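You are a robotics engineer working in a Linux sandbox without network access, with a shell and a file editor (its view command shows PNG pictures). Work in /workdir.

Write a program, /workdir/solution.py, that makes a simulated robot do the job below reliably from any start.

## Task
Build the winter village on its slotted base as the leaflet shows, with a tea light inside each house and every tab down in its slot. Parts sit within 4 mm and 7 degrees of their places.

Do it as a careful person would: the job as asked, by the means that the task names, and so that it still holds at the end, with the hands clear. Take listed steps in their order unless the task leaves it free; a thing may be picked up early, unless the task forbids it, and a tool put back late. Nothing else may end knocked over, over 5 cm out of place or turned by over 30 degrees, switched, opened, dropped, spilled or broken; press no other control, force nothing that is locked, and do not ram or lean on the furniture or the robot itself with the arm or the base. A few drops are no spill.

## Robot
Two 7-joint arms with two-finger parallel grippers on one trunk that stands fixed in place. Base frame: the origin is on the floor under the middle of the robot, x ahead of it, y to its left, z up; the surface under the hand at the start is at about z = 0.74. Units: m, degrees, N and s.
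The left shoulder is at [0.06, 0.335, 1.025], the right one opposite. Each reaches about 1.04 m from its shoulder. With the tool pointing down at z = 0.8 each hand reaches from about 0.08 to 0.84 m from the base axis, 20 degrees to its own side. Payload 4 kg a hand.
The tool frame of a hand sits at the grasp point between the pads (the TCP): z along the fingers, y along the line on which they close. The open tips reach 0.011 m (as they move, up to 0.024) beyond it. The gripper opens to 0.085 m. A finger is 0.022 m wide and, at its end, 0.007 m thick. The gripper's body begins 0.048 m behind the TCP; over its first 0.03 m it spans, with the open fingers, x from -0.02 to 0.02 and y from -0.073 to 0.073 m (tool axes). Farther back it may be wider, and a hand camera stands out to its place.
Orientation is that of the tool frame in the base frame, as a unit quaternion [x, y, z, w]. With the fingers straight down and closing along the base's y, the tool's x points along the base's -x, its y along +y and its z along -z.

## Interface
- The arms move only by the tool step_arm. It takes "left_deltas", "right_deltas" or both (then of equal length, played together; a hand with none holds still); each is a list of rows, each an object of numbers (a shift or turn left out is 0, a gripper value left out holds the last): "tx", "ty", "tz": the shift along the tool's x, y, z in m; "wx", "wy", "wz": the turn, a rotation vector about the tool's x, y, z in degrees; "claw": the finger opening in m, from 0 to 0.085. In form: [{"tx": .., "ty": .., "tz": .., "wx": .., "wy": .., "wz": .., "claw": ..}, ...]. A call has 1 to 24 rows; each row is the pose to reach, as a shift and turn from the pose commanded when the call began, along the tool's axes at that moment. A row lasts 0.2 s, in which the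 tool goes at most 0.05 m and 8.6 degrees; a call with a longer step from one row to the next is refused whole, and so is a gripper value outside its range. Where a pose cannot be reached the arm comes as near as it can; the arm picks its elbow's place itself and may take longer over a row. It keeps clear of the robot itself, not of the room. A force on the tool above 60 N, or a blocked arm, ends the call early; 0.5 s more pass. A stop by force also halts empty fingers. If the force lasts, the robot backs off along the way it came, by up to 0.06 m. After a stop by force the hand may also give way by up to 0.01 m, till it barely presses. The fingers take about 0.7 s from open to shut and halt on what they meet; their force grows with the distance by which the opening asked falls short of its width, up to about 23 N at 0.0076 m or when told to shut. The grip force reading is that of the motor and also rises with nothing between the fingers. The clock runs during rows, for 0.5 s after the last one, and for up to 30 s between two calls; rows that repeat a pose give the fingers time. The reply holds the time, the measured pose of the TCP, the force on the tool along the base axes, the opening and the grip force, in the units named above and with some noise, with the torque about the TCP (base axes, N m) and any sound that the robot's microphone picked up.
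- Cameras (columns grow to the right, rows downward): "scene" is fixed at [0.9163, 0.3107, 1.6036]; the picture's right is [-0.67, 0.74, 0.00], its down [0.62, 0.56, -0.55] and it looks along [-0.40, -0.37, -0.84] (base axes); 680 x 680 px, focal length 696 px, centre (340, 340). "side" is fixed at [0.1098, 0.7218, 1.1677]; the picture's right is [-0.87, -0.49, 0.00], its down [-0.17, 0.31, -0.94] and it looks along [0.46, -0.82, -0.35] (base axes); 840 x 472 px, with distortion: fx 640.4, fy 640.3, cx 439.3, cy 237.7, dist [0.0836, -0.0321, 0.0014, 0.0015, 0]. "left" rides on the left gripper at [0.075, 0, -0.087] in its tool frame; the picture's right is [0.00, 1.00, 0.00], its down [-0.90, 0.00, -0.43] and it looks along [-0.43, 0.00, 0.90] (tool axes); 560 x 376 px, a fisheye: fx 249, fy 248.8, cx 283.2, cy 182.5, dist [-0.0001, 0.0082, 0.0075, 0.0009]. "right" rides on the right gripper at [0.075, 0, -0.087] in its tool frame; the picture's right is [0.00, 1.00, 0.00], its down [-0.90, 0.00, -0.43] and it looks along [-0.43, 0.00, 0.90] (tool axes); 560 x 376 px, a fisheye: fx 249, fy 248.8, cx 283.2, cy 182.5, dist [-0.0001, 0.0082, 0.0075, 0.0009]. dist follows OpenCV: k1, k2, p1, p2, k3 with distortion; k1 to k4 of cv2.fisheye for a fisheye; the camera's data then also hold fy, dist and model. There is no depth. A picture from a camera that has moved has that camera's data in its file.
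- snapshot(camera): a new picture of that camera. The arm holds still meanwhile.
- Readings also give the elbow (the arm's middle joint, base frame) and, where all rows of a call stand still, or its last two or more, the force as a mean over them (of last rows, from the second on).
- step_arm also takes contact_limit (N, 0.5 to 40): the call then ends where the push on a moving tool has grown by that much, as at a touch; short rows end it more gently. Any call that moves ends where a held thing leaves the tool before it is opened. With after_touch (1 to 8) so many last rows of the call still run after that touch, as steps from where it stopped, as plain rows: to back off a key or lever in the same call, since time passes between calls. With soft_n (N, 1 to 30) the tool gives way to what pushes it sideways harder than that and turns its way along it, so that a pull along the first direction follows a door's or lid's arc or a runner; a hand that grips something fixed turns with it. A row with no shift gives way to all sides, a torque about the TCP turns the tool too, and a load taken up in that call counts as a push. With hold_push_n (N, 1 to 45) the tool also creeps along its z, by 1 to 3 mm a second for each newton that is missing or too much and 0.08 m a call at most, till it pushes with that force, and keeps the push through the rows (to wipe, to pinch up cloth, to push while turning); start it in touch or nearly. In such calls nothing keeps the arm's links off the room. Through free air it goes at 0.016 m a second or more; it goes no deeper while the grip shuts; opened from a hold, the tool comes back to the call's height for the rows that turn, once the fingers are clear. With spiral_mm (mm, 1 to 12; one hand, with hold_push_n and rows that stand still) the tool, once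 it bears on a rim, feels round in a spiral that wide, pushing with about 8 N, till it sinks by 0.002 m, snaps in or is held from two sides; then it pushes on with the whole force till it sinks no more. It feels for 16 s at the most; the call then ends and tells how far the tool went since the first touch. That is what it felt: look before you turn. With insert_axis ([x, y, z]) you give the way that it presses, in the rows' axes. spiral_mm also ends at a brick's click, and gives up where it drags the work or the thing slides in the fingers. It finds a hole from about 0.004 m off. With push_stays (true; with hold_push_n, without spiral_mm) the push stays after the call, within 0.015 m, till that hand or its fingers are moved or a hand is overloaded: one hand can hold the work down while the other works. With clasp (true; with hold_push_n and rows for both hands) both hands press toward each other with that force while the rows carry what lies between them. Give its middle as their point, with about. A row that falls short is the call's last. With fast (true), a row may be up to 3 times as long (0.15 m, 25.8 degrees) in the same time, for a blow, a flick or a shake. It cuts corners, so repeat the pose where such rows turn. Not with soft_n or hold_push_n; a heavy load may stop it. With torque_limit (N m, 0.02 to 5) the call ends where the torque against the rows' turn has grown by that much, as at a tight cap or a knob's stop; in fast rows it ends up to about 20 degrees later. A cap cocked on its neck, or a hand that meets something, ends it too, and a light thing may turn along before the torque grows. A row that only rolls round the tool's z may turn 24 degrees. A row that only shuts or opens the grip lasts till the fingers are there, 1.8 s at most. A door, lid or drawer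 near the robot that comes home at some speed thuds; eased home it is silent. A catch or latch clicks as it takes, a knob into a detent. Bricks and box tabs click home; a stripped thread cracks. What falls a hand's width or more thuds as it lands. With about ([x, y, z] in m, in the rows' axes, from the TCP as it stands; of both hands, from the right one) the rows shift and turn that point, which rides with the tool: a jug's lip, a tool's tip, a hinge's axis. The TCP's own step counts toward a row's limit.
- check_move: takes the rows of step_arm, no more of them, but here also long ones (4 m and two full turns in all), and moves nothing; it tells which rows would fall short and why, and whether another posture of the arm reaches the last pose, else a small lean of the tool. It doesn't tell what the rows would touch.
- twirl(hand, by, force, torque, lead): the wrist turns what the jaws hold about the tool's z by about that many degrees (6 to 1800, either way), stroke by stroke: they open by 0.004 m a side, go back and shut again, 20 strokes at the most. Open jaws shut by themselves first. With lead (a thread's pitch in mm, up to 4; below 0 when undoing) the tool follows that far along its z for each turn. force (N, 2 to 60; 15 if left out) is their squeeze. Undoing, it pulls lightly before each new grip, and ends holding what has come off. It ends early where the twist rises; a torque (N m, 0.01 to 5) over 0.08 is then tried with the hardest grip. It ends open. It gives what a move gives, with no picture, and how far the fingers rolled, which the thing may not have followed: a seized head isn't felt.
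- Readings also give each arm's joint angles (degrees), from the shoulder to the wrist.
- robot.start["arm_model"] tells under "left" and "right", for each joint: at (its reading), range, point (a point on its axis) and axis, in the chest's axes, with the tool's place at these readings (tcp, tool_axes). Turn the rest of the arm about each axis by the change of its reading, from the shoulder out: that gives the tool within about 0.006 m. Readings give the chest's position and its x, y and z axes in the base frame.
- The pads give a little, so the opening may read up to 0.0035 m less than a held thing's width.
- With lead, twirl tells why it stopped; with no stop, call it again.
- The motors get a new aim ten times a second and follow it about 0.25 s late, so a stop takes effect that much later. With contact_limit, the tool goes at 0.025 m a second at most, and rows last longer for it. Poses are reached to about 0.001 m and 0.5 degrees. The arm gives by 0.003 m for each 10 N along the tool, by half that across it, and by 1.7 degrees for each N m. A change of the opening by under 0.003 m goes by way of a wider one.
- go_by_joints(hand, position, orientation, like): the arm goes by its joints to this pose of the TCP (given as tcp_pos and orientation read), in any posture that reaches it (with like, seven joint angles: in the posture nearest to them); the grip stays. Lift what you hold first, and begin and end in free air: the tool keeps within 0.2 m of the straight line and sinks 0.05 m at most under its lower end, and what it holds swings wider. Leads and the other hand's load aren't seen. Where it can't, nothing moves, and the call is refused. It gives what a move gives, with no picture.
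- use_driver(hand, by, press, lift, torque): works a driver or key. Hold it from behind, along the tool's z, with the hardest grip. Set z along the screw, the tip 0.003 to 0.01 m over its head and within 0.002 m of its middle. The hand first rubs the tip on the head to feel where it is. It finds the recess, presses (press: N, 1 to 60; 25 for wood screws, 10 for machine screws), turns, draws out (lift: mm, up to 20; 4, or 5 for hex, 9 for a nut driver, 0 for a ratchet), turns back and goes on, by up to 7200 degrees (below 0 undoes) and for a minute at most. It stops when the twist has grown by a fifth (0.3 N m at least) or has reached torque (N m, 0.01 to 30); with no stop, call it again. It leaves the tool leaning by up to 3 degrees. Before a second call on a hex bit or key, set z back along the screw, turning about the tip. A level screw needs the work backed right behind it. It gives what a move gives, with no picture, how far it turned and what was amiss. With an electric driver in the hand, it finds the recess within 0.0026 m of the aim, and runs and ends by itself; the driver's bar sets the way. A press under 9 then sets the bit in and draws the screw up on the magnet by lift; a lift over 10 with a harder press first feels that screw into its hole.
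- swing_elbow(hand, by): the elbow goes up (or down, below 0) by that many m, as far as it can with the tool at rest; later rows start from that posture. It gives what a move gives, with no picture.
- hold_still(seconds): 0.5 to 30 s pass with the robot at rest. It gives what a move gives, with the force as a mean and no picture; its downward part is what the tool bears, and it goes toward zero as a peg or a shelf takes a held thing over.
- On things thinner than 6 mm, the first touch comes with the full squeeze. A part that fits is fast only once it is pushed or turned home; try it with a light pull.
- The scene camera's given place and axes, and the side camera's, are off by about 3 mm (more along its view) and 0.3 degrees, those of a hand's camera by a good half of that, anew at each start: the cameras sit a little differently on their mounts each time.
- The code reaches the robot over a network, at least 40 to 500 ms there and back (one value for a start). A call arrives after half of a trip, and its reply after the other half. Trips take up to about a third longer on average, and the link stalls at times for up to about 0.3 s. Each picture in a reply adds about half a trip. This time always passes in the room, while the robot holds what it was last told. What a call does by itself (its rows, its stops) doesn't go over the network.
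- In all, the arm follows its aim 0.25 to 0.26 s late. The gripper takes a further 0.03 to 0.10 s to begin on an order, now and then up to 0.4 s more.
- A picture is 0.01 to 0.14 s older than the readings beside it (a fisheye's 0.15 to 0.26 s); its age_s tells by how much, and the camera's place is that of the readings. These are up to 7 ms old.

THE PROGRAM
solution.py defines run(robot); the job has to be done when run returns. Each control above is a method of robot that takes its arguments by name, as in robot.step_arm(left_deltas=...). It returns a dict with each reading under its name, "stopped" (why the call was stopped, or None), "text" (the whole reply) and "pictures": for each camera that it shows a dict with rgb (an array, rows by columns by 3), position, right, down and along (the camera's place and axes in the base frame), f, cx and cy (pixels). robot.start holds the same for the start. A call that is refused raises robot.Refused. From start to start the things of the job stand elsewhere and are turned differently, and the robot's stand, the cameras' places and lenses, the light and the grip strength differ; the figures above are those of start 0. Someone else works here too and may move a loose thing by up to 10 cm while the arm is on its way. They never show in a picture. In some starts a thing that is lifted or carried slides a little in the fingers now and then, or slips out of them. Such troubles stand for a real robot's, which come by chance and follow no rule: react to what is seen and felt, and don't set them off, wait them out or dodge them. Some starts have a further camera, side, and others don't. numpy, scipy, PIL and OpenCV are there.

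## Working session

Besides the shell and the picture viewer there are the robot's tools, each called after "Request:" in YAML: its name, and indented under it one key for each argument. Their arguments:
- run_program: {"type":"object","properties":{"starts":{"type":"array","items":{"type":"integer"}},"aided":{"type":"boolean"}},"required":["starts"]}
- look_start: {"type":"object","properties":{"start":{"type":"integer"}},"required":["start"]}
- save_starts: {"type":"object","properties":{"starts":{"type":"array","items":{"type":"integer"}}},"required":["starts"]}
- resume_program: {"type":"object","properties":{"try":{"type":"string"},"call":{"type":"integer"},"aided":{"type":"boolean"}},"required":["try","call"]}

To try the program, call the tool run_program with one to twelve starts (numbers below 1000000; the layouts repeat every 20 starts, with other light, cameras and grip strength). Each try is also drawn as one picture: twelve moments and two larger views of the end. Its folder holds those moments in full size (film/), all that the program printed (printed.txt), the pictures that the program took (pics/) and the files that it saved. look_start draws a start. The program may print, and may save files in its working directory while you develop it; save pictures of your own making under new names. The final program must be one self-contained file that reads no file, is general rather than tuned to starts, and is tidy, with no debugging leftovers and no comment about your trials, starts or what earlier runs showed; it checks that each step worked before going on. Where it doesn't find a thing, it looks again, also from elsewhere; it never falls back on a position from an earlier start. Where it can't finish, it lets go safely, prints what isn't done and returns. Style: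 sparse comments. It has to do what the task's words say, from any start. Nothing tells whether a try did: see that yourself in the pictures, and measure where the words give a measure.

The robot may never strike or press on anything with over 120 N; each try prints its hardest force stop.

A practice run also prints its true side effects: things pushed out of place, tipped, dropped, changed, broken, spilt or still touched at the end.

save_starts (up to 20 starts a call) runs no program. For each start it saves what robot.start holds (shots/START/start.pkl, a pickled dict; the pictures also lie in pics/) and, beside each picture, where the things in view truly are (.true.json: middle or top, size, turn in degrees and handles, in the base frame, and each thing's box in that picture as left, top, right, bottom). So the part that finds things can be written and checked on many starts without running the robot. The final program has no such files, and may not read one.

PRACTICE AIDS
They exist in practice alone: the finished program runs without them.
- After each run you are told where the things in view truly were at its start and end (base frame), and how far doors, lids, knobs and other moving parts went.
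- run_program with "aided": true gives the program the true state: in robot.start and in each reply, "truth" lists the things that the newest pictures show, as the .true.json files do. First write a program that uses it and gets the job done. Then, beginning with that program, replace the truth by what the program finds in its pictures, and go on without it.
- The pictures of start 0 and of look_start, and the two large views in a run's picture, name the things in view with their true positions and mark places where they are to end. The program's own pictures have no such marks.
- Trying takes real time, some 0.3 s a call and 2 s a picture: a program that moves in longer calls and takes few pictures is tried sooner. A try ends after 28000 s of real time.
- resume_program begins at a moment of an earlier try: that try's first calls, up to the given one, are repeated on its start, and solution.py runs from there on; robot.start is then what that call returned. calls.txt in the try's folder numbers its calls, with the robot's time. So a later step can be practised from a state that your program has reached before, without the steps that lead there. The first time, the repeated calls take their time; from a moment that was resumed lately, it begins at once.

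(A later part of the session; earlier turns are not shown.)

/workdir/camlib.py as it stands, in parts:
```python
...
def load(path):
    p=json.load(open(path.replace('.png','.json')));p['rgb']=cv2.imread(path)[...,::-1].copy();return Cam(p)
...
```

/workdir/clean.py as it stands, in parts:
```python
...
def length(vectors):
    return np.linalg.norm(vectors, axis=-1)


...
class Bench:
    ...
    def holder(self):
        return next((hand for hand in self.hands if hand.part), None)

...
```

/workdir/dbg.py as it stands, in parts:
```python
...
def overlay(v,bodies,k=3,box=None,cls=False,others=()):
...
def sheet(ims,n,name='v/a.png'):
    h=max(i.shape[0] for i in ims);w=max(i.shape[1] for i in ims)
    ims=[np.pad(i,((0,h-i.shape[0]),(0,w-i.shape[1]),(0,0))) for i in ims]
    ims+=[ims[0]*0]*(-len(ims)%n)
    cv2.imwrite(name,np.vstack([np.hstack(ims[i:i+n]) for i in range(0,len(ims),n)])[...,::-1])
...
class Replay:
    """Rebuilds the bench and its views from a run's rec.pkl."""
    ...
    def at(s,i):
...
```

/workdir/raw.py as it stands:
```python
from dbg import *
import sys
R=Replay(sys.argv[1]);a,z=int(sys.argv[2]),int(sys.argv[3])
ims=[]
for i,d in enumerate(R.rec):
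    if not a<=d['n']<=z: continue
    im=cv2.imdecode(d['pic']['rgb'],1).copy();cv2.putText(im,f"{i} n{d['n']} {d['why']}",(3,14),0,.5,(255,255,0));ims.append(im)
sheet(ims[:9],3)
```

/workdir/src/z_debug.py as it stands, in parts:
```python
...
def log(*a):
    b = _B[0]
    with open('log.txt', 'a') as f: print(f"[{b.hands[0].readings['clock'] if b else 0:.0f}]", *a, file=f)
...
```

View /workdir/v/a.png

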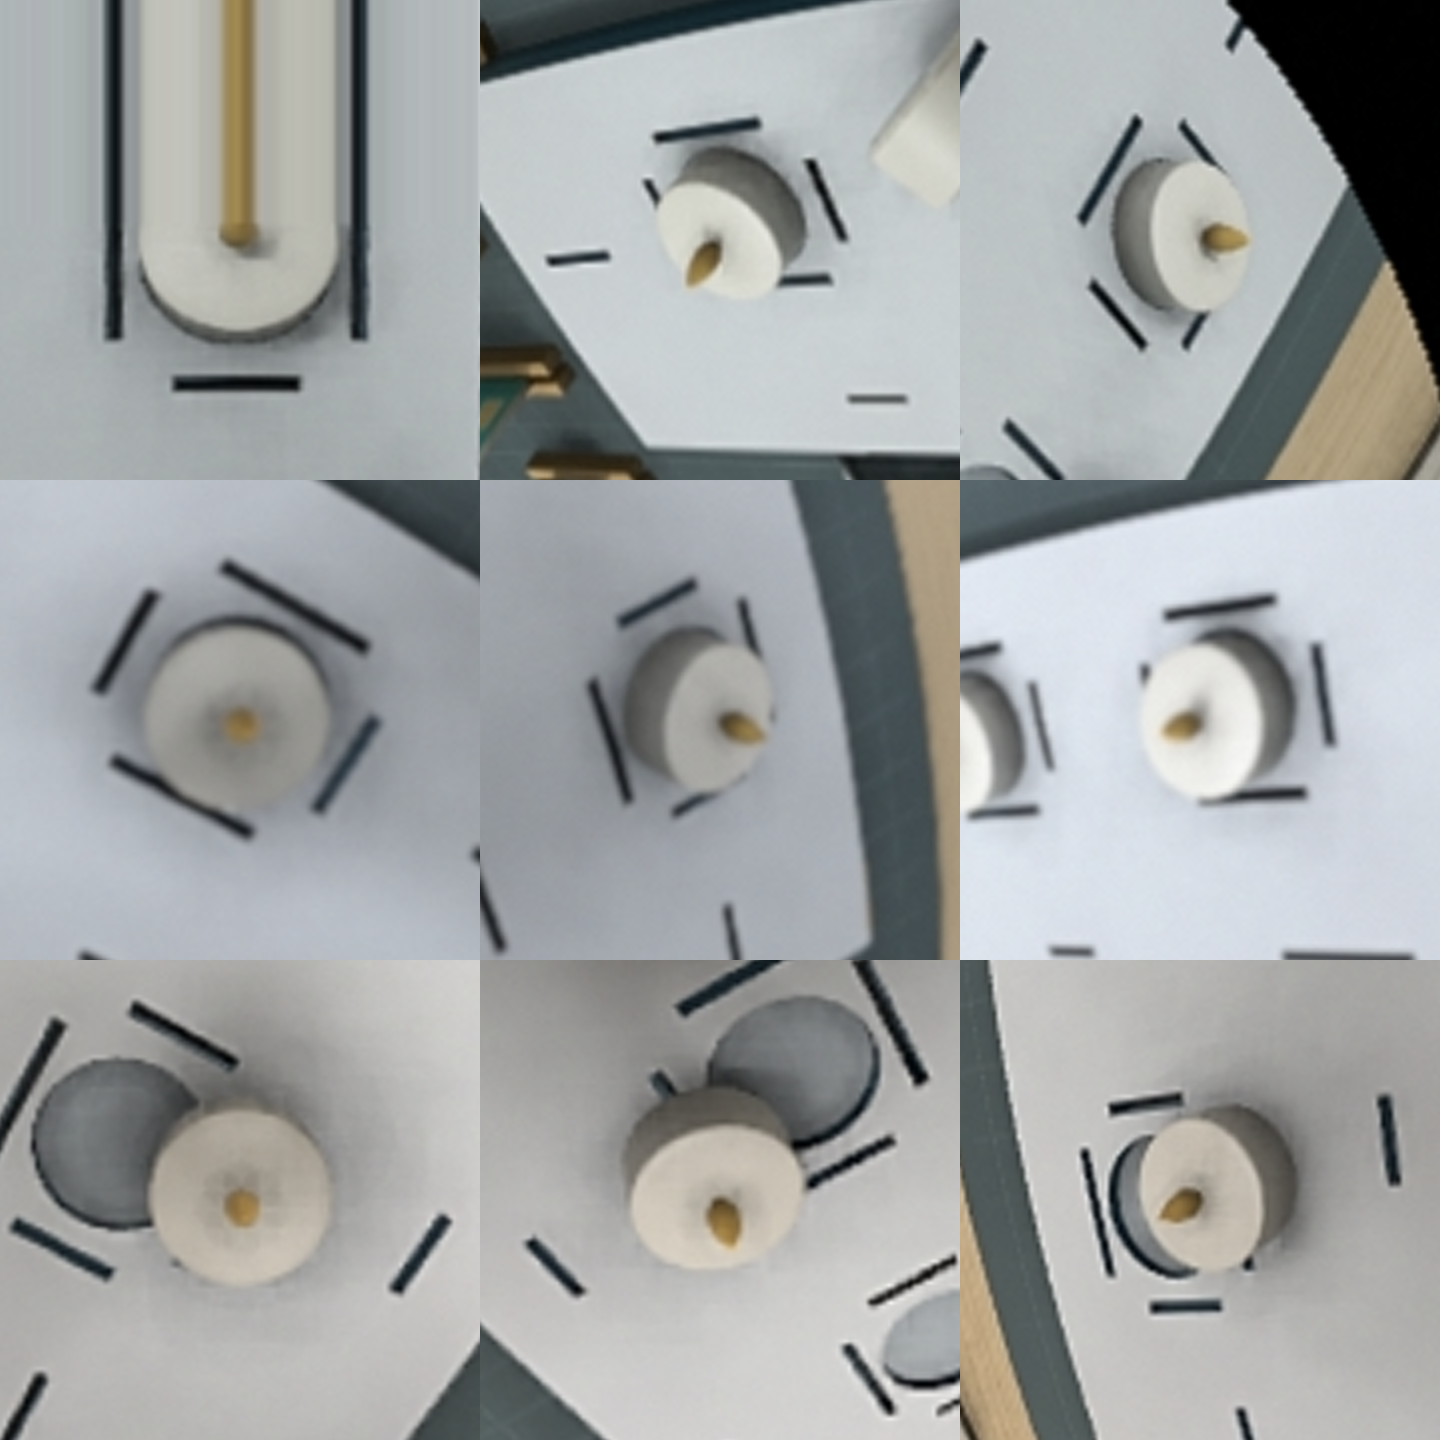

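```bash
cd /workdir && grep -E 'STEP|TROUBLE|loose|closed|END|PUT|REVIEW|placed|inspect|feel|wiggle|spiral' runs/014_start2/log.txt | awk '/STEP blue roof/,/STEP short fir foot/' | cut -c1-165; echo; grep -E 'STEP|TROUBLE|loose|closed|END|PUT|REVIEW|placed|inspect' runs/014_start2/log.txt | awk '/STEP fence/,0' | cut -c1-165
```

```text
[1028] STEP blue roof call 525
[1042]   loose 533 [0.9 0.9 0.9 0.9 0.9 0.9] [('blue roof', [313, -81, 773], 'truth-est [-0.13 -0.08 -1.8 ] tilt 0/0')] missing []
[1058]   closed right call 538 cost 0.3 w 14.0/14.1  [-90.   0.  -1.] [-0.4  0.   0.1  0.   0.2  0. ]
[1064] TROUBLE in inspect call 541 : the blue roof slipped out of the fingers
[1085]   loose 554 [0.86 0.86 0.86 0.86 0.86 0.86] [('blue roof', [312, -82, 773], 'truth-est [ 0.4  -0.25 -1.57] tilt 0/1')] missing []
[1098]   loose 560 [0.88 0.88 0.88 0.88 0.88 0.88] [('blue roof', [312, -82, 773], 'truth-est [-0.16 -0.12 -2.12] tilt 0/0')] missing []
[1112]   closed right call 564 cost 0.3 w 14.0/14.1  [-89.  -0.   0.] [ 0.   0.   0.1  0.  -0.1  0. ]
[1124]   inspect [ 0.   0.   0.2 -0.  -0.1  0. ] [0.67 0.6  0.67]
[1147]   feel [ 0.4 -0.5 16. ] -> [0.1 0.4 4.3]
[1150]   wiggle [-0.1  0.8  4.2] [-1.1, -0.5, 6.9]
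[1152]   feel [-0.1  0.8  4.2] -> [0.2 0.8 4.4]
[1154]   wiggle [-0.1  1.1  4.2] [0.0, -2.0, 8.2]
[1157] TROUBLE in seat call 588 : the blue roof did not go down into its place
[1170]   inspect [-0.5 -0.  -4.2 -0.  -0.4  0. ] [0.56 0.64 0.64]
[1191]   feel [ 0.3  0.1 16.4] -> [-0.5  0.5 -0. ]
[1203]   placed blue roof 0.79 [ 0.3  0.5 -0.5 -0.3 -0.5 -0.1] truth-est [ 0.29  0.07 -0.9 ] tilt 0/1
[1203] STEP teal roof call 615
[1218]   loose 623 [0.83 0.83 0.83 0.83 0.83 0.82] [('teal roof', [353, 164, 775], 'truth-est [-0.06 -0.01 -1.39] tilt 0/1')] missing []
[1231]   closed left call 628 cost 0.3 w 14.0/14.1  [143.   1.  -0.] [-0.   0.   0.9  0.  -0.3  0. ]
[1241]   inspect [ 0.3 -0.   0.5  0.  -0.2 -0. ] [0.67 0.59 0.67]
[1249] TROUBLE in seat call 639 : the teal roof slipped out of the fingers
[1271]   loose 653 [0.78 0.77 0.76 0.76 0.75 0.75] [('teal roof', [409, 106, 782], 'truth-est [-0.33  0.3  -0.01] tilt 15/16')] missing []
[1287]   loose 660 [0.77 0.77 0.77 0.77 0.77 0.77] [('teal roof', [408, 106, 782], 'truth-est [ 0.51 -0.09  0.01] tilt 15/14')] missing []
[1303]   closed left call 665 cost 0.0 w 14.0/14.1  [ 83.  -2. -14.] [ 1.3  0.  -0.1 -0.   0.5  0. ]
[1317]   inspect [ 0.  -0.1 -0.7 -0.1 -0.  -0. ] [0.63 0.57 0.63]
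[1335]   feel [-0.2  0.2 16.7] -> [-0.1  1.  -2.3]
[1348]   placed teal roof 0.82 [-0.5  1.  -0.8  0.7  0.2 -0.1] truth-est [ 0.02 -0.48 -1.34] tilt 0/1
[1348] STEP short fir foot call 691

[1916] STEP fence call 976
[1940]   closed right call 988 cost 3.9 w 3.0/2.9  [-90.   7.  -1.] [ 1.   0.  -0.5  0.  -0.2 -0. ]
[1952]   inspect [ 0.7 -0.   0.4  0.  -0.3 -0. ] [0.78 0.74 0.78]
[1992]   placed fence 0.68 [ 1.2  0.5  0.5  0.9 -0.6  0.8] 
[1992] STEP bear call 1017
[2014]   closed left call 1027 cost 0.0 w 3.0/2.9  [90.  0.  4.] [ 0.6  0.   0.4  0.  -0.1  0. ]
[2026] TROUBLE in inspect call 1032 : the bear slipped out of the fingers
[2045]   loose 1045 [0.82 0.82 0.82 0.82 0.82 0.82] [('bear', [349, 182, 750], '')] missing []
[2064]   loose 1051 [0.84 0.84 0.84 0.84 0.84 0.84] [('bear', [349, 182, 751], '')] missing []
[2087] TROUBLE in close_on call 1058 : the fingers did not close on the bear
[2106]   loose 1071 [0.81 0.81 0.81 0.81 0.81 0.81] [('bear', [350, 183, 751], '')] missing []
[2128]   loose 1077 [0.83 0.83 0.83 0.83 0.82 0.81] [('bear', [350, 183, 751], '')] missing []
[2150] TROUBLE in close_on call 1082 : the fingers did not close on the bear
[2170]   loose 1095 [0.82 0.82 0.82 0.82 0.82 0.82] [('bear', [351, 186, 751], '')] missing []
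[2191]   loose 1101 [0.83 0.83 0.83 0.83 0.83 0.83] [('bear', [351, 186, 751], '')] missing []
[2215] TROUBLE in close_on call 1109 : the fingers did not close on the bear
[2240]   loose 1123 [0.81 0.81 0.81 0.81 0.81 0.81] [('bear', [351, 197, 750], '')] missing []
[2260]   loose 1129 [0.83 0.83 0.83 0.83 0.83 0.83] [('bear', [351, 197, 751], '')] missing []
[2285] TROUBLE in close_on call 1137 : the fingers did not close on the bear
[2305]   loose 1150 [0.81 0.81 0.81 0.81 0.81 0.81] [('bear', [350, 192, 751], '')] missing []
[2324]   loose 1156 [0.82 0.82 0.82 0.82 0.82 0.81] [('bear', [350, 192, 751], '')] missing []
[2351]   closed left call 1166 cost 3.0 w 37.2/36.9 flush [145.   2.   2.] [-0.  -0.   0.2 -0.  -0.1  0. ]
[2362]   inspect [-0.1  0.3  0.2 -0.  -0.  -0. ] [0.63 0.61 0.63]
[2388]   closed right call 1183 cost 0.2 w 3.0/3.2  [-180.   45.    0.] [ 0.7  0.  -0.8 -0.   0.1 -0. ]
[2407]   inspect [ 0.2 -0.   0.4 -0.  -0.2 -0. ] [0.69 0.66 0.69]
[2440]   placed bear 0.71 [-0.6 -0.3  0.7  0.5 -0.2  0.6] 
[2440] REVIEW 1211
[2460]   placed tall fir foot 0.62 [-0.  -0.3  0.3 -0.2 -0.5 -0.1] truth-est [-0.69 -0.22 -0.61] tilt 0/1
[2460]   placed fence 0.38 [-0.3 -0.2 -0.5 -0.2 -0.4  0.3] 
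[2470]   placed fence 0.57 [ 0.  -0.2  0.4  2.  -1.1  1. ] 
[2470]   placed blue roof 0.80 [ 1.3 -0.5 -0.7 -0.4  0.8 -0.1] truth-est [-0.38 -1.54 -0.72] tilt 0/1
[2470]   placed teal roof 0.30 [-1.  -1.5  0.   1.8  0.5 -2.4] truth-est [ -0.65  45.69 -33.16] tilt 75/2
[2479]   placed teal roof 0.34 [-0.3 -1.5  0.9  1.9 -0.3 -3.9] truth-est [ -0.71  45.03 -34.02] tilt 75/2
[2479]   loose 1237 [0.48 0.46 0.45 0.44 0.44 0.44] [] missing ['teal roof']
[2479]   placed short fir foot 0.54 [ 0.9 -0.9  0.1  1.   0.7  0.3] truth-est [-0.66 -1.1  -1.06] tilt 0/1
[2479]   placed short fir crown 0.53 [ 0.7 -0.5  0.   0.1  1.5 -0.4] truth-est [ 0.6  -0.71 -0.47] tilt 0/1
[2479]   placed tall fir crown 0.51 [-0.1 -0.8 -0.1  0.   0.6  0.5] truth-est [ 0.75  0.51 -0.41] tilt 0/1
[2479]   placed bear 0.61 [-0.1 -1.1 -0.   0.4  0.1 -0.4] 
[2479] STEP teal roof call 1237
[2507]   loose 1251 [0.49 0.46 0.45 0.44 0.42 0.41] [] missing ['teal roof']
[2557]   loose 1279 [0.53 0.52 0.5  0.49 0.49 0.48] [('teal roof', [509, 52, 830], 'truth-est [ -0.79  38.56 -19.7 ] tilt 75/19')] missing []
[2578]   loose 1287 [0.49 0.47 0.47 0.44 0.44 0.43] [] missing ['teal roof']
[2602]   loose 1302 [0.45 0.44 0.43 0.42 0.41 0.4 ] [] missing ['teal roof']
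[2646]   loose 1328 [0.58 0.57 0.54 0.53 0.53 0.52] [('teal roof', [508, 66, 834], 'truth-est [ -0.35  25.36 -23.62] tilt 75/109')] missing []
[2671]   loose 1336 [0.48 0.47 0.45 0.45 0.45 0.44] [] missing ['teal roof']
[2698]   loose 1350 [0.64 0.63 0.6  0.59 0.57 0.56] [] missing ['teal roof']
[2746]   loose 1376 [0.55 0.54 0.54 0.53 0.53 0.53] [('teal roof', [507, 62, 841], 'truth-est [  0.55  28.67 -31.03] tilt 75/101')] missing []
[2770]   loose 1384 [0.53 0.48 0.47 0.47 0.47 0.44] [('teal roof', [494, 64, 834], 'truth-est [ 13.79  26.63 -23.51] tilt 75/93')] missing []
[2785] TROUBLE in close_on call 1389 : the fingers did not close on the teal roof
[2809]   loose 1403 [0.49 0.47 0.47 0.47 0.46 0.46] [] missing ['teal roof']
[2854]   loose 1428 [0.57 0.53 0.52 0.52 0.51 0.51] [('teal roof', [507, 64, 838], 'truth-est [  0.27  27.12 -28.41] tilt 75/105')] missing []
[2881]   loose 1436 [0.54 0.49 0.49 0.46 0.45 0.43] [('teal roof', [498, 53, 839], 'truth-est [  8.63  37.73 -29.28] tilt 75/117')] missing []
[2896] TROUBLE in close_on call 1439 : the fingers met something on the way to the teal roof
[2922]   loose 1455 [0.44 0.43 0.42 0.42 0.4  0.39] [] missing ['teal roof']
[2967]   loose 1480 [0.59 0.55 0.54 0.52 0.52 0.51] [('teal roof', [507, 65, 839], 'truth-est [  2.52  25.18 -28.66] tilt 76/107')] missing []
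[2992]   loose 1488 [0.63 0.61 0.59 0.59 0.59 0.59] [] missing ['teal roof']
[3020]   loose 1502 [0.51 0.46 0.46 0.45 0.44 0.44] [('teal roof', [509, 66, 839], 'truth-est [  0.99  24.03 -28.88] tilt 76/105')] missing []
[3033]   loose 1508 [0.54 0.51 0.48 0.47 0.46 0.46] [('teal roof', [514, 97, 803], 'truth-est [-4.05 -6.72  7.23] tilt 76/28')] missing []
[3045] TROUBLE in close_on call 1512 : the fingers met something on the way to the teal roof
[3067]   loose 1525 [0.67 0.67 0.66 0.66 0.65 0.64] [('teal roof', [507, 91, 811], 'truth-est [-0.52 -1.22 -0.62] tilt 76/76')] missing []
[3087]   loose 1533 [0.66 0.64 0.63 0.63 0.63 0.63] [('teal roof', [506, 91, 810], 'truth-est [-0.35 -1.46 -0.34] tilt 76/77')] missing []
[3101]   closed right call 1538 cost 0.6 w 58.0/58.2  [-90.  -5.  -0.] [-0.6  0.  -0.4  0.  -0.1  0. ]
[3113]   inspect [ 0.3 -0.  -0.6 -0.   0.2  0. ] [0.34 0.32 0.34]
[3140]   closed left call 1555 cost 0.3 w 14.0/14.0  [271. -36.   0.] [ 0.5  0.   0.1  0.  -0.   0. ]
[3157]   inspect [-0.2 -0.   0.6  0.   0.  -0. ] [0.62 0.59 0.62]
[3190]   placed teal roof 0.79 [-0.5 -1.2 -0.4 -0.9 -0.5 -0.5] truth-est [ 0.3   0.44 -1.74] tilt 0/1
[3190] REVIEW 1583
[3205]   placed tall fir foot 0.59 [ 0.1  0.4  0.3  0.2  0.  -0.3] truth-est [-0.26 -0.15 -0.62] tilt 0/0
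[3205]   placed fence 0.39 [-0.3  0.6 -0.5 -0.  -0.5  0.3] 
[3215]   placed fence 0.57 [ 0.1  0.1  0.3  2.  -0.6  1. ] 
[3215]   placed blue roof 0.81 [ 1.2  0.5 -1.1 -0.8  0.6  0.2] truth-est [ 0.18 -1.19 -0.29] tilt 0/1
[3215]   placed short fir foot 0.56 [ 0.7 -0.3  0.1  0.7  1.  -0.2] truth-est [-0.46 -1.72 -1.07] tilt 0/1
[3215]   placed short fir crown 0.52 [ 0.4 -0.3  0.   0.1  1.2  0.3] truth-est [ 0.39 -0.66 -0.48] tilt 0/1
[3215]   placed tall fir crown 0.51 [-0.3 -0.7 -0.1  0.1 -0.1 -0. ] truth-est [ 0.61  0.73 -0.38] tilt 0/0
[3215]   placed bear 0.61 [ 0.  -0.4 -0.6  0.2  0.1 -0.2] 
[3215]   placed teal roof 0.79 [-0.1 -1.7 -1.   0.1 -0.7 -0.2] truth-est [-0.24  0.11 -1.11] tilt 0/1
[3224] END open [] {'go_by_joints': array([3.  , 9.22]), 'check_move': array([414.  , 257.69]), 'step_arm': array([ 875.  , 1518.58]), 'snapshot': array([313.  , 279
```

```bash
cd /workdir && cat >> dbg.py <<'E'
def things(d):
    T=d['truth']
    if isinstance(T, dict): T = T.get('things', sum([v if isinstance(v, list) else [] for v in T.values()], []))
    return [t for t in T or [] if 'centre' in t]
E
cat > t_w.py <<'E'
from dbg import *
R=Replay('014_start2');last=None
for i,d in enumerate(R.rec):
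    T=[t for t in things(d) if 'teal' in t['name'] and 'roof' in t['name']]
    if T and d['n']>680 and d['n']<1240:
        k=(T[0]['centre'],T[0]['tilt'])
        if k!=last: print(i,d['n'],d['why'],k, 'prev', prev if last else None)
        last=k;prev=d['n']
C=pickle.load(open('runs/014_start2/calls.pkl','rb'))
print({t['name'] for d in R.rec for t in things(d)})
E
python3 t_w.py;  grep -E 'STEP|TROUBLE|stopped|note' runs/014_start2/log.txt | awk '/STEP short fir foot/,/STEP bear/' | cut -c1-165
```

```text
127 688 look_at ([0.508, 0.046, 0.841], 0) prev None
171 952 inspect ([0.508, 0.092, 0.81], 74) prev 940
181 1013 look_at ([0.508, 0.092, 0.81], 75) prev 1003
195 1089 look_at ([0.508, 0.091, 0.81], 75) prev 1077
{'tall fir foot', 'teal gable wall', 'teal chimney roof', 'tall fir crown', 'teal side wall', 'short fir crown', 'short fir foot', 'blue side wall', 'battery tea light', 'blue chimney roof', 'blue gable wall'}
[1348] STEP short fir foot call 691
[1373]   stopped 706 practice drop
[1376] TROUBLE in inspect call 706 : the short fir foot slipped out of the fingers
[1482] STEP tall fir foot call 762
[1561] STEP short fir crown call 804
[1596]   stopped 823 practice drop
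[1596]   note 823 {'heard': 'thud'}
[1600] TROUBLE in inspect call 823 : the short fir crown slipped out of the fingers
[1758] STEP tall fir crown call 895
[1796]   stopped 917 practice drop
[1796]   note 917 {'heard': 'thud'}
[1800] TROUBLE in seat call 917 : the tall fir crown slipped out of the fingers
[1916] STEP fence call 976
[1992] STEP bear call 1017
```

```bash
cd /workdir && cat runs/014_start2/log.txt | awk '/STEP tall fir crown/,/STEP fence/' | cut -c1-185; python3 raw.py 014_start2 925 953; python3 - <<'E'
import pickle
C=pickle.load(open('runs/014_start2/calls.pkl','rb'))
for c in C:
    if 938<c[0]<953: print(c[0],c[1],c[3],c[4],c[6],c[7][-3:])
E
```

```text
[1758] STEP tall fir crown call 895
[1771]   update tall fir crown 0.65 [-0.1 -0.4 -0.1 -0.4 -0.  -0.1] truth-est [ 0.17 -0.47 -0.09] tilt 0/0
[1779]   closed left call 906 cost 1.9 w 3.0/2.7  [90.  0. -0.] [-0.4  0.  -0.1  0.  -0.   0. ]
[1791]   inspect [-0.6 -0.  -0.  -0.   0.2  0. ] [0.74 0.71 0.74]
[1796]   stopped 917 practice drop
[1796]   note 917 {'heard': 'thud'}
[1800] TROUBLE in seat call 917 : the tall fir crown slipped out of the fingers
[1824]   loose 932 [0.67 0.58 0.55 0.53 0.53 0.52] [('tall fir crown', [490, -15, 804], 'truth-est [-0.37 -0.13 -0.57] tilt 34/34')] missing []
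[1841]   update tall fir crown 0.68 [-0.7  0.3  0.5  0.2  0.4 -0.2] truth-est [-0.04  0.15 -1.11] tilt 34/34
[1841]   loose 940 [0.68 0.68 0.64 0.62 0.61 0.6 ] [('tall fir crown', [490, -15, 804], 'truth-est [-0.02  0.14 -1.11] tilt 34/34')] missing []
[1858]   closed right call 946 cost 2.1 w 3.0/3.4  [-161.   32.   12.] [-0.8  0.  -0.5  0.   0.1  0. ]
[1869]   inspect [-0.1 -0.  -0.7 -0.   0.1  0. ] [0.75 0.71 0.75]
[1897]   feel [ 0.3 -0.5 70.8] -> [ 0.2 -0.  -0.4]
[1916]   placed tall fir crown 0.69 [-0.2 -0.1 -0.3  0.1  0.1  0.6] truth-est [ 0.11  0.15 -0.2 ] tilt 0/0
[1916] STEP fence call 976
939 right [0.3706, -0.106, 0.9094] 0.0852 None ['travel', 'move', 'play']
942 right [0.4875, -0.0524, 0.8563] 0.0201 None ['travel', 'move', 'play']
943 right [0.4872, -0.0521, 0.8566] 0.0201 None ['travel', 'move', 'play']
944 right [0.4873, -0.0535, 0.8568] 0.0201 None ['close_on', 'settle', 'play']
945 right [0.4799, -0.0363, 0.8276] 0.0201 None ['feel', '<genexpr>', 'play']
946 right [0.48, -0.0363, 0.8279] 0.0034 None ['close_on', 'grasp', 'play']
947 right [0.4807, -0.0358, 0.8428] 0.0034 None ['fetch', 'move', 'play']
949 right [0.4051, 0.0689, 0.9769] 0.0026 None ['travel', 'move', 'play']
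951 left [0.4227, 0.2234, 0.9495] 0.0852 None ['travel', 'move', 'play']
```

View /workdir/v/a.png

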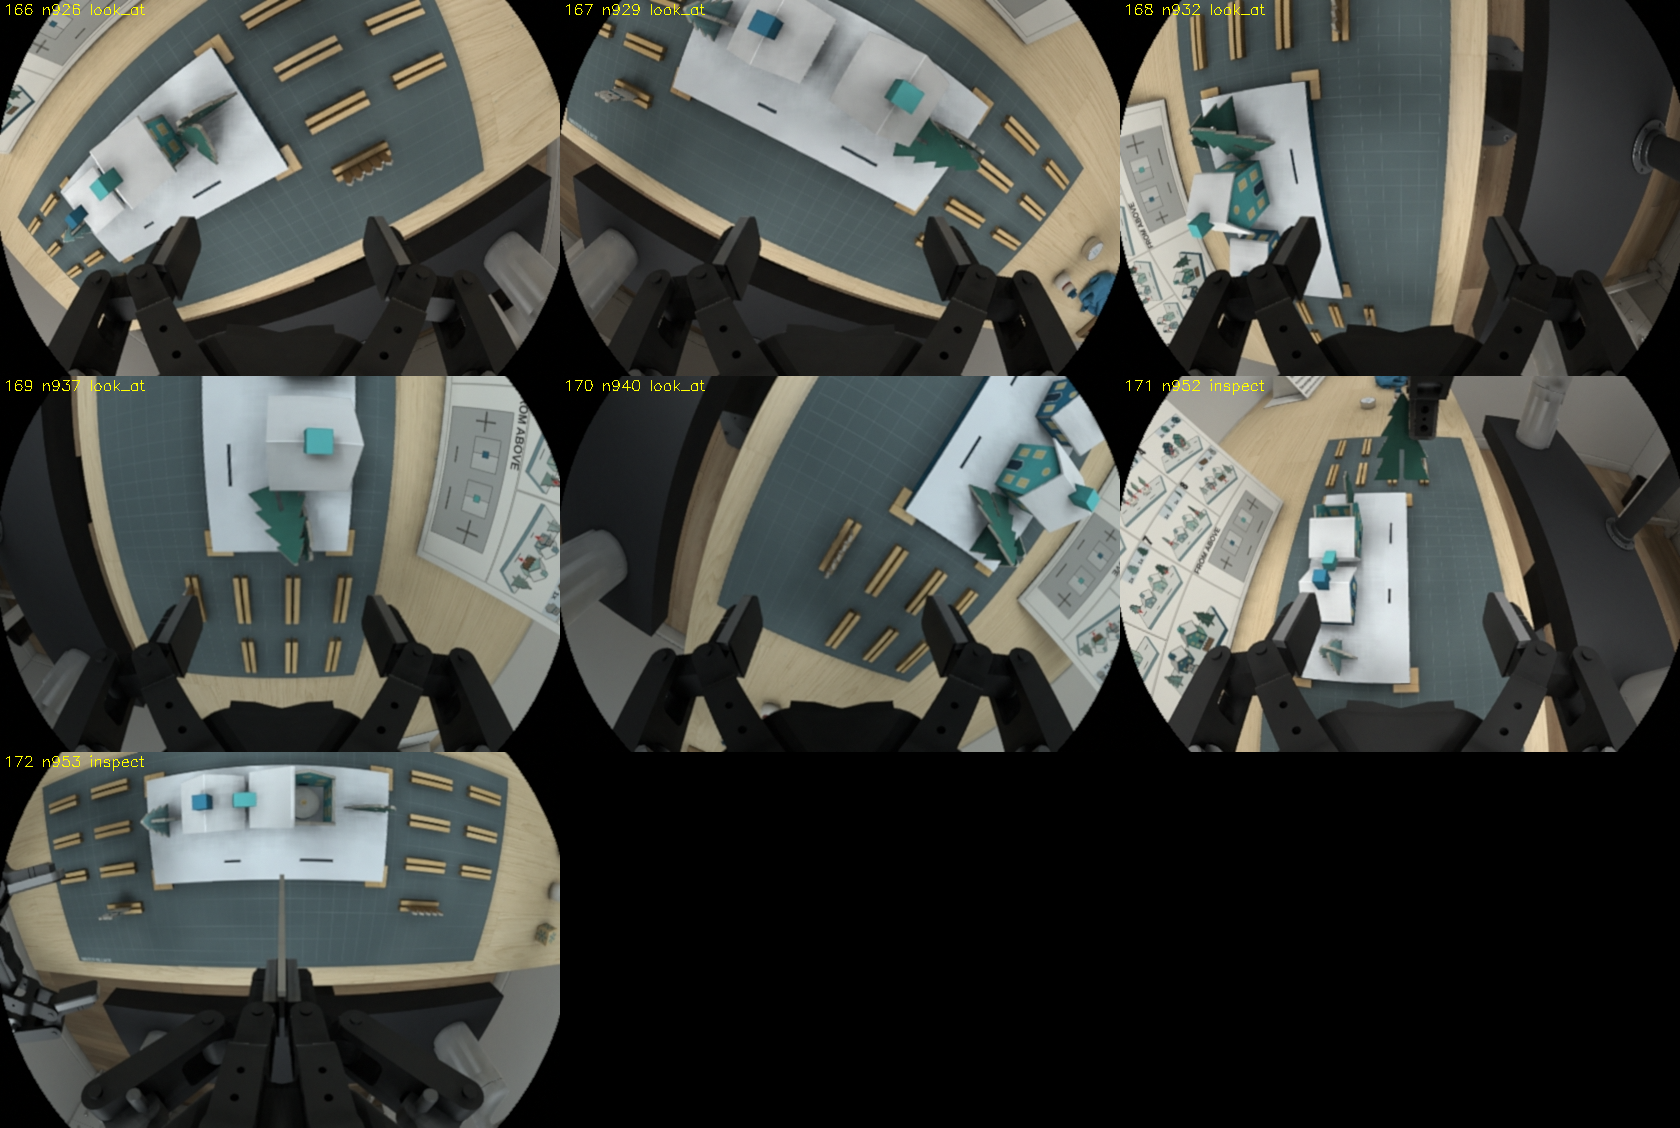

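```bash
cd /workdir && python3 - <<'E'
import pickle,re
for run in ('014_start2','014_start18','014_start0','013_start0','013_start3','013_start9','013_start17'):
    C={c[0]:c for c in pickle.load(open(f'runs/{run}/calls.pkl','rb'))}
    prev=''
    for l in open(f'runs/{run}/log.txt'):
        m=re.search(r'call (\d+) : the fingers did not close on the (.*)',l)
        if 'loose' in l: prev=l
        if m and 'fence' not in l:
            n=int(m[1]);print(run,n,m[2],'open',C[n-1][4],'->',C[n][4],'z',C[n-1][3],C[n][3],C[n][6],prev[prev.find('[(')+1:][:110].strip())
E
grep -E 'STEP|TROUBLE|loose|closed|END|PUT|REVIEW|inspect' runs/014_start18/log.txt | awk '/STEP short fir crown/,0' | cut -c1-160 | head -60
```

```text
014_start2 451 teal gable wall open 0.0733 -> 0.0298 z [0.4417, -0.0878, 0.7828] [0.4448, -0.0814, 0.7909] None ('teal gable wall', [447, -88, 764], 'truth-est [ 0.22 -0.09 -0.25] tilt 83/83')] missing []
014_start2 1058 bear open 0.0542 -> 0.0002 z [0.3635, 0.1771, 0.7716] [0.3645, 0.1772, 0.7748] None ('bear', [349, 182, 751], '')] missing []
014_start2 1082 bear open 0.0531 -> 0.0001 z [0.3638, 0.1774, 0.7732] [0.3644, 0.176, 0.7749] None ('bear', [350, 183, 751], '')] missing []
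014_start2 1109 bear open 0.054 -> 0.0 z [0.3653, 0.181, 0.7722] [0.3663, 0.18, 0.7748] None ('bear', [351, 186, 751], '')] missing []
014_start2 1137 bear open 0.0529 -> 0.0001 z [0.3653, 0.1946, 0.7728] [0.3661, 0.1957, 0.7749] None ('bear', [351, 197, 751], '')] missing []
014_start2 1389 teal roof open 0.0751 -> 0.0 z [0.5117, 0.088, 0.8617] [0.5119, 0.0879, 0.8619] None ('teal roof', [494, 64, 834], 'truth-est [ 13.79  26.63 -23.51] tilt 75/93')] missing []
014_start18 620 teal roof open 0.0312 -> 0.0 z [0.5735, 0.55, 0.8063] [0.5735, 0.5501, 0.8067] None ('teal roof', [576, 547, 770], 'truth-est [ 0.4  -0.29 -0.37] tilt 7/7')] missing []
014_start18 812 tall fir foot open 0.0646 -> 0.0001 z [0.5008, 0.0145, 0.7885] [0.5013, 0.0156, 0.7927] None ('tall fir foot', [514, 19, 768], 'truth-est [ 0.29  0.1  -0.94] tilt 90/90')] missing []
014_start18 841 tall fir foot open 0.0645 -> 0.0 z [0.5022, 0.0116, 0.7893] [0.503, 0.0122, 0.7929] None ('tall fir foot', [515, 16, 769], 'truth-est [ 0.77  0.01 -1.95] tilt 90/90')] missing []
014_start18 871 tall fir foot open 0.0584 -> 0.0 z [0.5611, -0.0092, 0.7895] [0.5627, -0.0085, 0.7928] None ('tall fir foot', [526, -2, 768], 'truth-est [-0.46  0.66 -1.43] tilt 90/90')] missing []
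014_start18 1048 short fir crown open 0.0625 -> 0.0003 z [0.3879, 0.0402, 0.7722] [0.3888, 0.0389, 0.7748] None ('short fir crown', [375, 61, 751], 'truth-est [ 0.3  -0.39 -2.11] tilt 90/89')] missing []
014_start18 1076 short fir crown open 0.0622 -> 0.0 z [0.383, 0.0234, 0.7717] [0.3854, 0.023, 0.7746] None ('short fir crown', [368, 43, 751], 'truth-est [-0.23  0.05 -1.67] tilt 90/90')] missing []
014_start18 1179 short fir crown open 0.0617 -> 0.0001 z [0.4291, 0.0486, 0.7728] [0.4316, 0.0502, 0.7763] None ('short fir crown', [442, 31, 754], 'truth-est [ 0.44  0.48 -1.01] tilt 84/84')] missing []
014_start18 1595 bear open 0.0122 -> 0.0 z [0.5684, -0.4262, 0.7716] [0.5685, -0.4259, 0.7718] None ('bear', [584, -452, 755], '')] missing []
014_start18 1694 bear open 0.0543 -> 0.0002 z [0.5758, -0.462, 0.7915] [0.5759, -0.4624, 0.7912] None ('bear', [590, -460, 769], '')] missing []
014_start0 518 blue gable wall open 0.0731 -> 0.0233 z [0.5241, 0.041, 0.7867] [0.5266, 0.0418, 0.7922] None ('blue gable wall', [524, 40, 768], 'truth-est [-0.51 -0.19 -1.14] tilt 90/90')] missing []
014_start0 1258 tall fir crown open 0.0744 -> 0.0001 z [0.4538, -0.0501, 0.7684] [0.4543, -0.0449, 0.7747] None ('tall fir crown', [422, -45, 750], 'truth-est [ 0.4   0.32 -0.92] tilt 90/90')] missing []
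013_start0 163 tea light open 0.0531 -> 0.0 z [0.718, 0.4246, 0.8559] [0.7179, 0.4246, 0.8556] None ('tea light', [726, 428, 843], 'truth-est [  12.13 -280.43  -84.81] tilt 91/87')] missing []
013_start0 190 tea light open 0.0532 -> 0.0001 z [0.3362, -0.1977, 0.8333] [0.3362, -0.1976, 0.8337] None ('tea light', [335, -199, 818], 'truth-est [265.49 242.21 -39.84] tilt 0/94')] missing []
013_start0 216 tea light open 0.0529 -> 0.0 z [0.3169, -0.1808, 0.8281] [0.317, -0.1809, 0.8283] None ('tea light', [317, -187, 808], 'truth-est [289.87 231.66 -23.44] tilt 0/161')] missing []
013_start0 240 tea light open 0.0526 -> 0.0 z [0.3236, -0.0916, 0.833] [0.3235, -0.0916, 0.834] None ('tea light', [321, -88, 820], 'truth-est [279.33 128.41 -41.56] tilt 0/94')] missing []
013_start0 267 tea light open 0.0533 -> 0.0001 z [0.6528, -0.6103, 0.7726] [0.6527, -0.6105, 0.7722] None ('tea light', [652, -611, 747], 'truth-est [-48.87 654.31  25.81] tilt 0/40')] missing []
013_start0 290 tea light open 0.0532 -> 0.0 z [0.6143, -0.5978, 0.785] [0.6153, -0.5975, 0.7877] None ('tea light', [614, -599, 770], 'truth-est [-11.26 635.54   7.7 ] tilt 0/92')] missing []
013_start0 315 tea light open 0.053 -> 0.0002 z [0.6117, -0.5806, 0.7862] [0.6128, -0.5812, 0.7889] None ('tea light', [607, -577, 761], 'truth-est [ -2.15 621.08  10.3 ] tilt 0/23')] missing []
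013_start0 341 tea light open 0.0529 -> 0.0 z [0.6351, -0.543, 0.7892] [0.6354, -0.5427, 0.7896] None ('tea light', [624, -557, 774], 'truth-est [-21.83 595.96   0.08] tilt 0/57')] missing []
013_start0 364 tea light open 0.0535 -> 0.0 z [0.5783, -0.5945, 0.8262] [0.5784, -0.5946, 0.8266] None ('tea light', [584, -597, 806], 'truth-est [ 22.96 639.34 -21.07] tilt 0/178')] missing []
013_start9 479 blue gable wall open 0.02 -> 0.0 z [0.3428, 0.0323, 0.7782] [0.3426, 0.0324, 0.7782] None ('blue gable wall', [364, 20, 738], 'truth-est [ 6.72  9.31 11.32] tilt 90/51')] missing []
013_start17 766 blue roof open 0.0308 -> 0.0 z [0.2788, -0.5425, 0.8532] [0.2789, -0.5425, 0.8533] None ('blue roof', [250, -553, 844], 'truth-est [148.64 561.26 -73.04] tilt 144/88')] missing []
013_start17 1068 short fir crown open 0.0197 -> 0.0 z [0.4848, -0.2802, 0.7819] [0.4847, -0.2802, 0.782] None ('short fir crown', [494, -291, 743], 'truth-est [46.   10.8  36.84] tilt 0/10')] missing []
013_start17 1114 short fir crown open 0.02 -> 0.0 z [0.4855, -0.302, 0.7811] [0.4864, -0.3026, 0.7815] None ('short fir crown', [490, -298, 735], 'truth-est [49.77 17.85 44.65] tilt 0/9')] missing []
013_start17 1232 short fir crown open 0.0201 -> 0.0 z [0.4854, -0.281, 0.7824] [0.4854, -0.2811, 0.7826] None ('short fir crown', [503, -287, 739], 'truth-est [36.77  7.06 40.96] tilt 0/17')] missing []
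[1997] STEP short fir crown call 955
[2028]   closed left call 969 cost 2.1 w 3.0/3.1  [90.  0. -0.] [-0.   0.  -0.9  0.   0.1  0. ]
[2036] TROUBLE in inspect call 972 : the short fir crown slipped out of the fingers
[2056]   loose 985 [0.79 0.79 0.79 0.79 0.79 0.79] [('short fir crown', [446, -31, 759], 'truth-est [ 0.17 -0.35 -0.92] tilt 87/87')] missing []
[2082]   loose 993 [0.81 0.81 0.81 0.8  0.8  0.8 ] [('short fir crown', [446, -31, 759], 'truth-est [-0.08 -0.29 -0.74] tilt 87/87')] missing []
[2106]   closed right call 1001 cost 3.4 w 64.0/63.8 flush [-167.    1.   10.] [-0.3  0.  -0.6 -0.   0.2  0. ]
[2116]   PUT DOWN
[2138] TROUBLE in inspect call 1016 : the short fir crown is not seen in the fingers
[2164]   loose 1031 [0.87 0.87 0.87 0.87 0.87 0.87] [('short fir crown', [375, 61, 750], 'truth-est [ 0.03 -0.28 -0.84] tilt 90/90')] missing []
[2188]   loose 1039 [0.85 0.85 0.85 0.85 0.85 0.85] [('short fir crown', [375, 61, 751], 'truth-est [ 0.3  -0.39 -2.11] tilt 90/89')] missing []
[2212] TROUBLE in close_on call 1048 : the fingers did not close on the short fir crown
[2240]   loose 1063 [0.86 0.86 0.86 0.86 0.86 0.86] [('short fir crown', [368, 43, 750], 'truth-est [ 0.06  0.11 -0.86] tilt 90/90')] missing []
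[2256]   loose 1069 [0.86 0.86 0.86 0.86 0.86 0.86] [('short fir crown', [368, 43, 751], 'truth-est [-0.23  0.05 -1.67] tilt 90/90')] missing []
[2275] TROUBLE in close_on call 1076 : the fingers did not close on the short fir crown
[2301]   loose 1090 [0.85 0.85 0.85 0.85 0.85 0.85] [('short fir crown', [371, 43, 750], 'truth-est [ 0.2   0.36 -0.76] tilt 90/90')] missing []
[2326]   loose 1098 [0.87 0.87 0.86 0.86 0.86 0.86] [('short fir crown', [371, 43, 751], 'truth-est [-0.13 -0.07 -1.6 ] tilt 90/90')] missing []
[2349]   closed right call 1106 cost 3.4 w 64.0/64.1 flush [-144.    1.   -2.] [-0.6 -0.   0.  -0.   0.2 -0. ]
[2355] TROUBLE in inspect call 1109 : the short fir crown slipped out of the fingers
[2381]   loose 1124 [0.86 0.86 0.86 0.86 0.86 0.86] [('short fir crown', [372, 45, 750], 'truth-est [-0.35 -0.45 -0.91] tilt 90/90')] missing []
[2398]   loose 1130 [0.87 0.87 0.87 0.87 0.87 0.87] [('short fir crown', [372, 45, 750], 'truth-est [-0.36 -0.4  -1.07] tilt 90/89')] missing []
[2422]   closed right call 1138 cost 3.4 w 64.0/63.9 flush [-146.    0.    1.] [-0.7  0.  -0.7  0.   0.  -0. ]
[2432]   PUT DOWN
[2440] TROUBLE in put_down call 1149 : the short fir crown slipped out of the fingers
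[2467]   loose 1164 [0.86 0.86 0.86 0.86 0.86 0.86] [('short fir crown', [442, 31, 754], 'truth-est [ 0.09  0.35 -1.1 ] tilt 84/84')] missing []
[2489]   loose 1172 [0.82 0.82 0.82 0.82 0.82 0.82] [('short fir crown', [442, 31, 754], 'truth-est [ 0.44  0.48 -1.01] tilt 84/84')] missing []
[2507] TROUBLE in close_on call 1179 : the fingers did not close on the short fir crown
[2536]   loose 1194 [0.85 0.84 0.84 0.84 0.84 0.84] [('short fir crown', [443, 37, 750], 'truth-est [ 0.86 -0.   -1.24] tilt 90/89')] missing []
[2557]   loose 1202 [0.86 0.86 0.86 0.86 0.86 0.86] [('short fir crown', [443, 37, 750], 'truth-est [ 0.64 -0.08 -0.82] tilt 90/90')] missing []
[2579]   closed right call 1211 cost 3.5 w 45.0/44.9 flush [-201.   -0.    1.] [ 0.7  0.  -0.   0.   0.1  0. ]
[2590]   inspect [-0.1 -0.7  0.2  0.3  0.   0.2] [0.69 0.63 0.69]
[2619]   closed left call 1230 cost 2.1 w 3.0/3.4  [198. -49.  31.] [ 0.2  0.  -0.4  0.   0.4 -0. ]
[2636]   inspect [-0.5  0.   0.1 -0.   0.1  0. ] [0.58 0.55 0.58]
[2676] STEP tall fir crown call 1259
[2699]   closed left call 1270 cost 1.9 w 3.0/2.7  [91. -0. -0.] [-0.4  0.   0.6  0.  -0.   0. ]
[2704] TROUBLE in inspect call 1273 : the tall fir crown slipped out of the fingers
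[2731]   loose 1288 [0.71 0.7  0.7  0.68 0.68 0.66] [('tall fir crown', [553, 358, 788], 'truth-est [-3.07 -0.14  3.65] tilt 0/2')] missing []
[2744]   loose 1294 [0.67 0.67 0.67 0.67 0.67 0.67] [('tall fir crown', [550, 358, 792], 'truth-est [0.08 0.01 0.37] tilt 0/1')] missing []
[2759]   closed left call 1298 cost 1.9 w 3.0/2.8  [91. -0. -1.] [-1.2 -0.  -0.   0.  -0.1  0. ]
[2771]   inspect [-0.7  0.  -5.   0.   0.1  0. ] [0.68 0.74 0.74]
[2822] STEP fence call 1330
[2852]   closed left call 1343 cost 2.6 w 3.0/2.8  [90. 14. -2.] [ 0.2  0.  -1.   0.   0.4  0. ]
[2867]   inspect [ 0.   0.   0.1  0.  -0.1 -0. ] [0.82 0.78 0.82]
[2876] TROUBLE in seat call 1355 : the fence slipped out of the fingers
[2895]   loose 1368 [0.74 0.74 0.74 0.74 0.73 0.73] [('fence', [377, 138, 750], '')] missing []
[2915]   loose 1374 [0.85 0.85 0.85 0.85 0.85 0.85] [('fence', [377, 137, 750], '')] missing []
[2943]   closed left call 1382 cost 2.4 w 52.0/51.4 flush [89. -0.  0.] [ 0.2  0.  -1.4  0.   0.1 -0. ]
[2957]   inspect [ 0.  -0.1  0.2 -0.  -0.  -0. ] [0.4  0.27 0.4 ]
[2970] TROUBLE in hand_over call 1394 : the fence slipped out of the fingers
[2995]   loose 1408 [0.76 0.75 0.75 0.75 0.75 0.75] [('fence', [451, 98, 759], '')] missing []
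[3020]   loose 1414 [0.77 0.77 0.76 0.76 0.76 0.76] [('fence', [451, 99, 758], '')] missing []
[3043]   closed left call 1419 cost 1.3 w 52.0/52.0  [180.   0.  -5.] [ 0.4  0.   0.8  0.  -0.   0. ]
[3054]   PUT DOWN
[3076] TROUBLE in inspect call 1434 : the fence is not seen in the fingers
[3094]   loose 1447 [0.78 0.77 0.77 0.77 0.77 0.77] [('fence', [376, 219, 750], '')] missing []
[3112]   loose 1453 [0.85 0.85 0.85 0.85 0.85 0.85] [('fence', [376, 219, 750], '')] missing []
[3136]   closed left call 1462 cost 2.4 w 52.0/52.1 flush [150.   0.   1.] [-0.4  0.   0.3  0.  -0.1  0. ]
[3147]   inspect [-0.   0.4 -0.8  0.1  0.   0. ] [0.44 0.4  0.44]
[3176]   closed right call 1479 cost 2.6 w 3.0/3.1  [-180.   45.   -0.] [-0.   0.   0.9  0.   0.5 -0. ]
[3205]   inspect [-0.4 -0.   0.1  0.  -0.1 -0. ] [0.76 0.68 0.76]
[3249] STEP bear call 1516
```

```bash
cd /workdir && grep -E 'STEP|TROUBLE|loose|closed|END|PUT|REVIEW|inspect' runs/014_start18/log.txt | awk '/STEP bear/,0' | cut -c1-130 | head -14; cat > t_w.py <<'E'
from dbg import *
R=Replay('014_start18');ims=[]
for a,z in ((1001,1016),(1138,1149),(1382,1394),(1419,1434)):
    for i,d in enumerate(R.rec):
        if a<=d['n']<=z and d['why']=='inspect':
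            v=R.at(i);p=R.b.holder.part;r=int(np.clip(14/length(p.centre-v.eye),50,130))
            ims.append(cv2.resize(overlay(v,[p],3,(p.centre,r),others=[R.b.holder.body]),(390,390),interpolation=cv2.INTER_AREA))
sheet(ims,4)
E
python3 t_w.py; cp v/a.png v/b.png; python3 raw.py 014_start18 1530 1590
```

```text
[3249] STEP bear call 1516
[3273]   closed left call 1528 cost 0.0 w 3.0/2.8  [90. -0.  3.] [ 0.7  0.  -0.8  0.   0.1  0. ]
[3291]   inspect [ 0.4 -0.  -0.  -0.  -0.  -0. ] [0.63 0.57 0.63]
[3303] TROUBLE in seat call 1542 : the bear slipped out of the fingers
[3331]   loose 1557 [0.51 0.5  0.49 0.49 0.49 0.48] [] missing ['bear']
[3380]   loose 1583 [0.6  0.58 0.58 0.57 0.57 0.57] [('bear', [576, -459, 755], '')] missing []
[3404]   loose 1589 [0.53 0.52 0.52 0.51 0.5  0.5 ] [('bear', [584, -452, 755], '')] missing []
[3424] TROUBLE in close_on call 1595 : the fingers did not close on the bear
[3447]   loose 1608 [0.52 0.51 0.51 0.5  0.5  0.5 ] [] missing ['bear']
[3494]   loose 1633 [0.59 0.59 0.57 0.57 0.57 0.57] [('bear', [481, -446, 754], '')] missing []
[3534]   loose 1639 [0.55 0.54 0.54 0.53 0.53 0.51] [('bear', [592, -459, 768], '')] missing []
[3553] TROUBLE in close_on call 1644 : the fingers met something on the way to the bear
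[3578]   loose 1658 [0.51 0.49 0.49 0.48 0.48 0.48] [] missing ['bear']
[3626]   loose 1683 [0.58 0.58 0.57 0.56 0.55 0.55] [('bear', [478, -443, 756], '')] missing []
```

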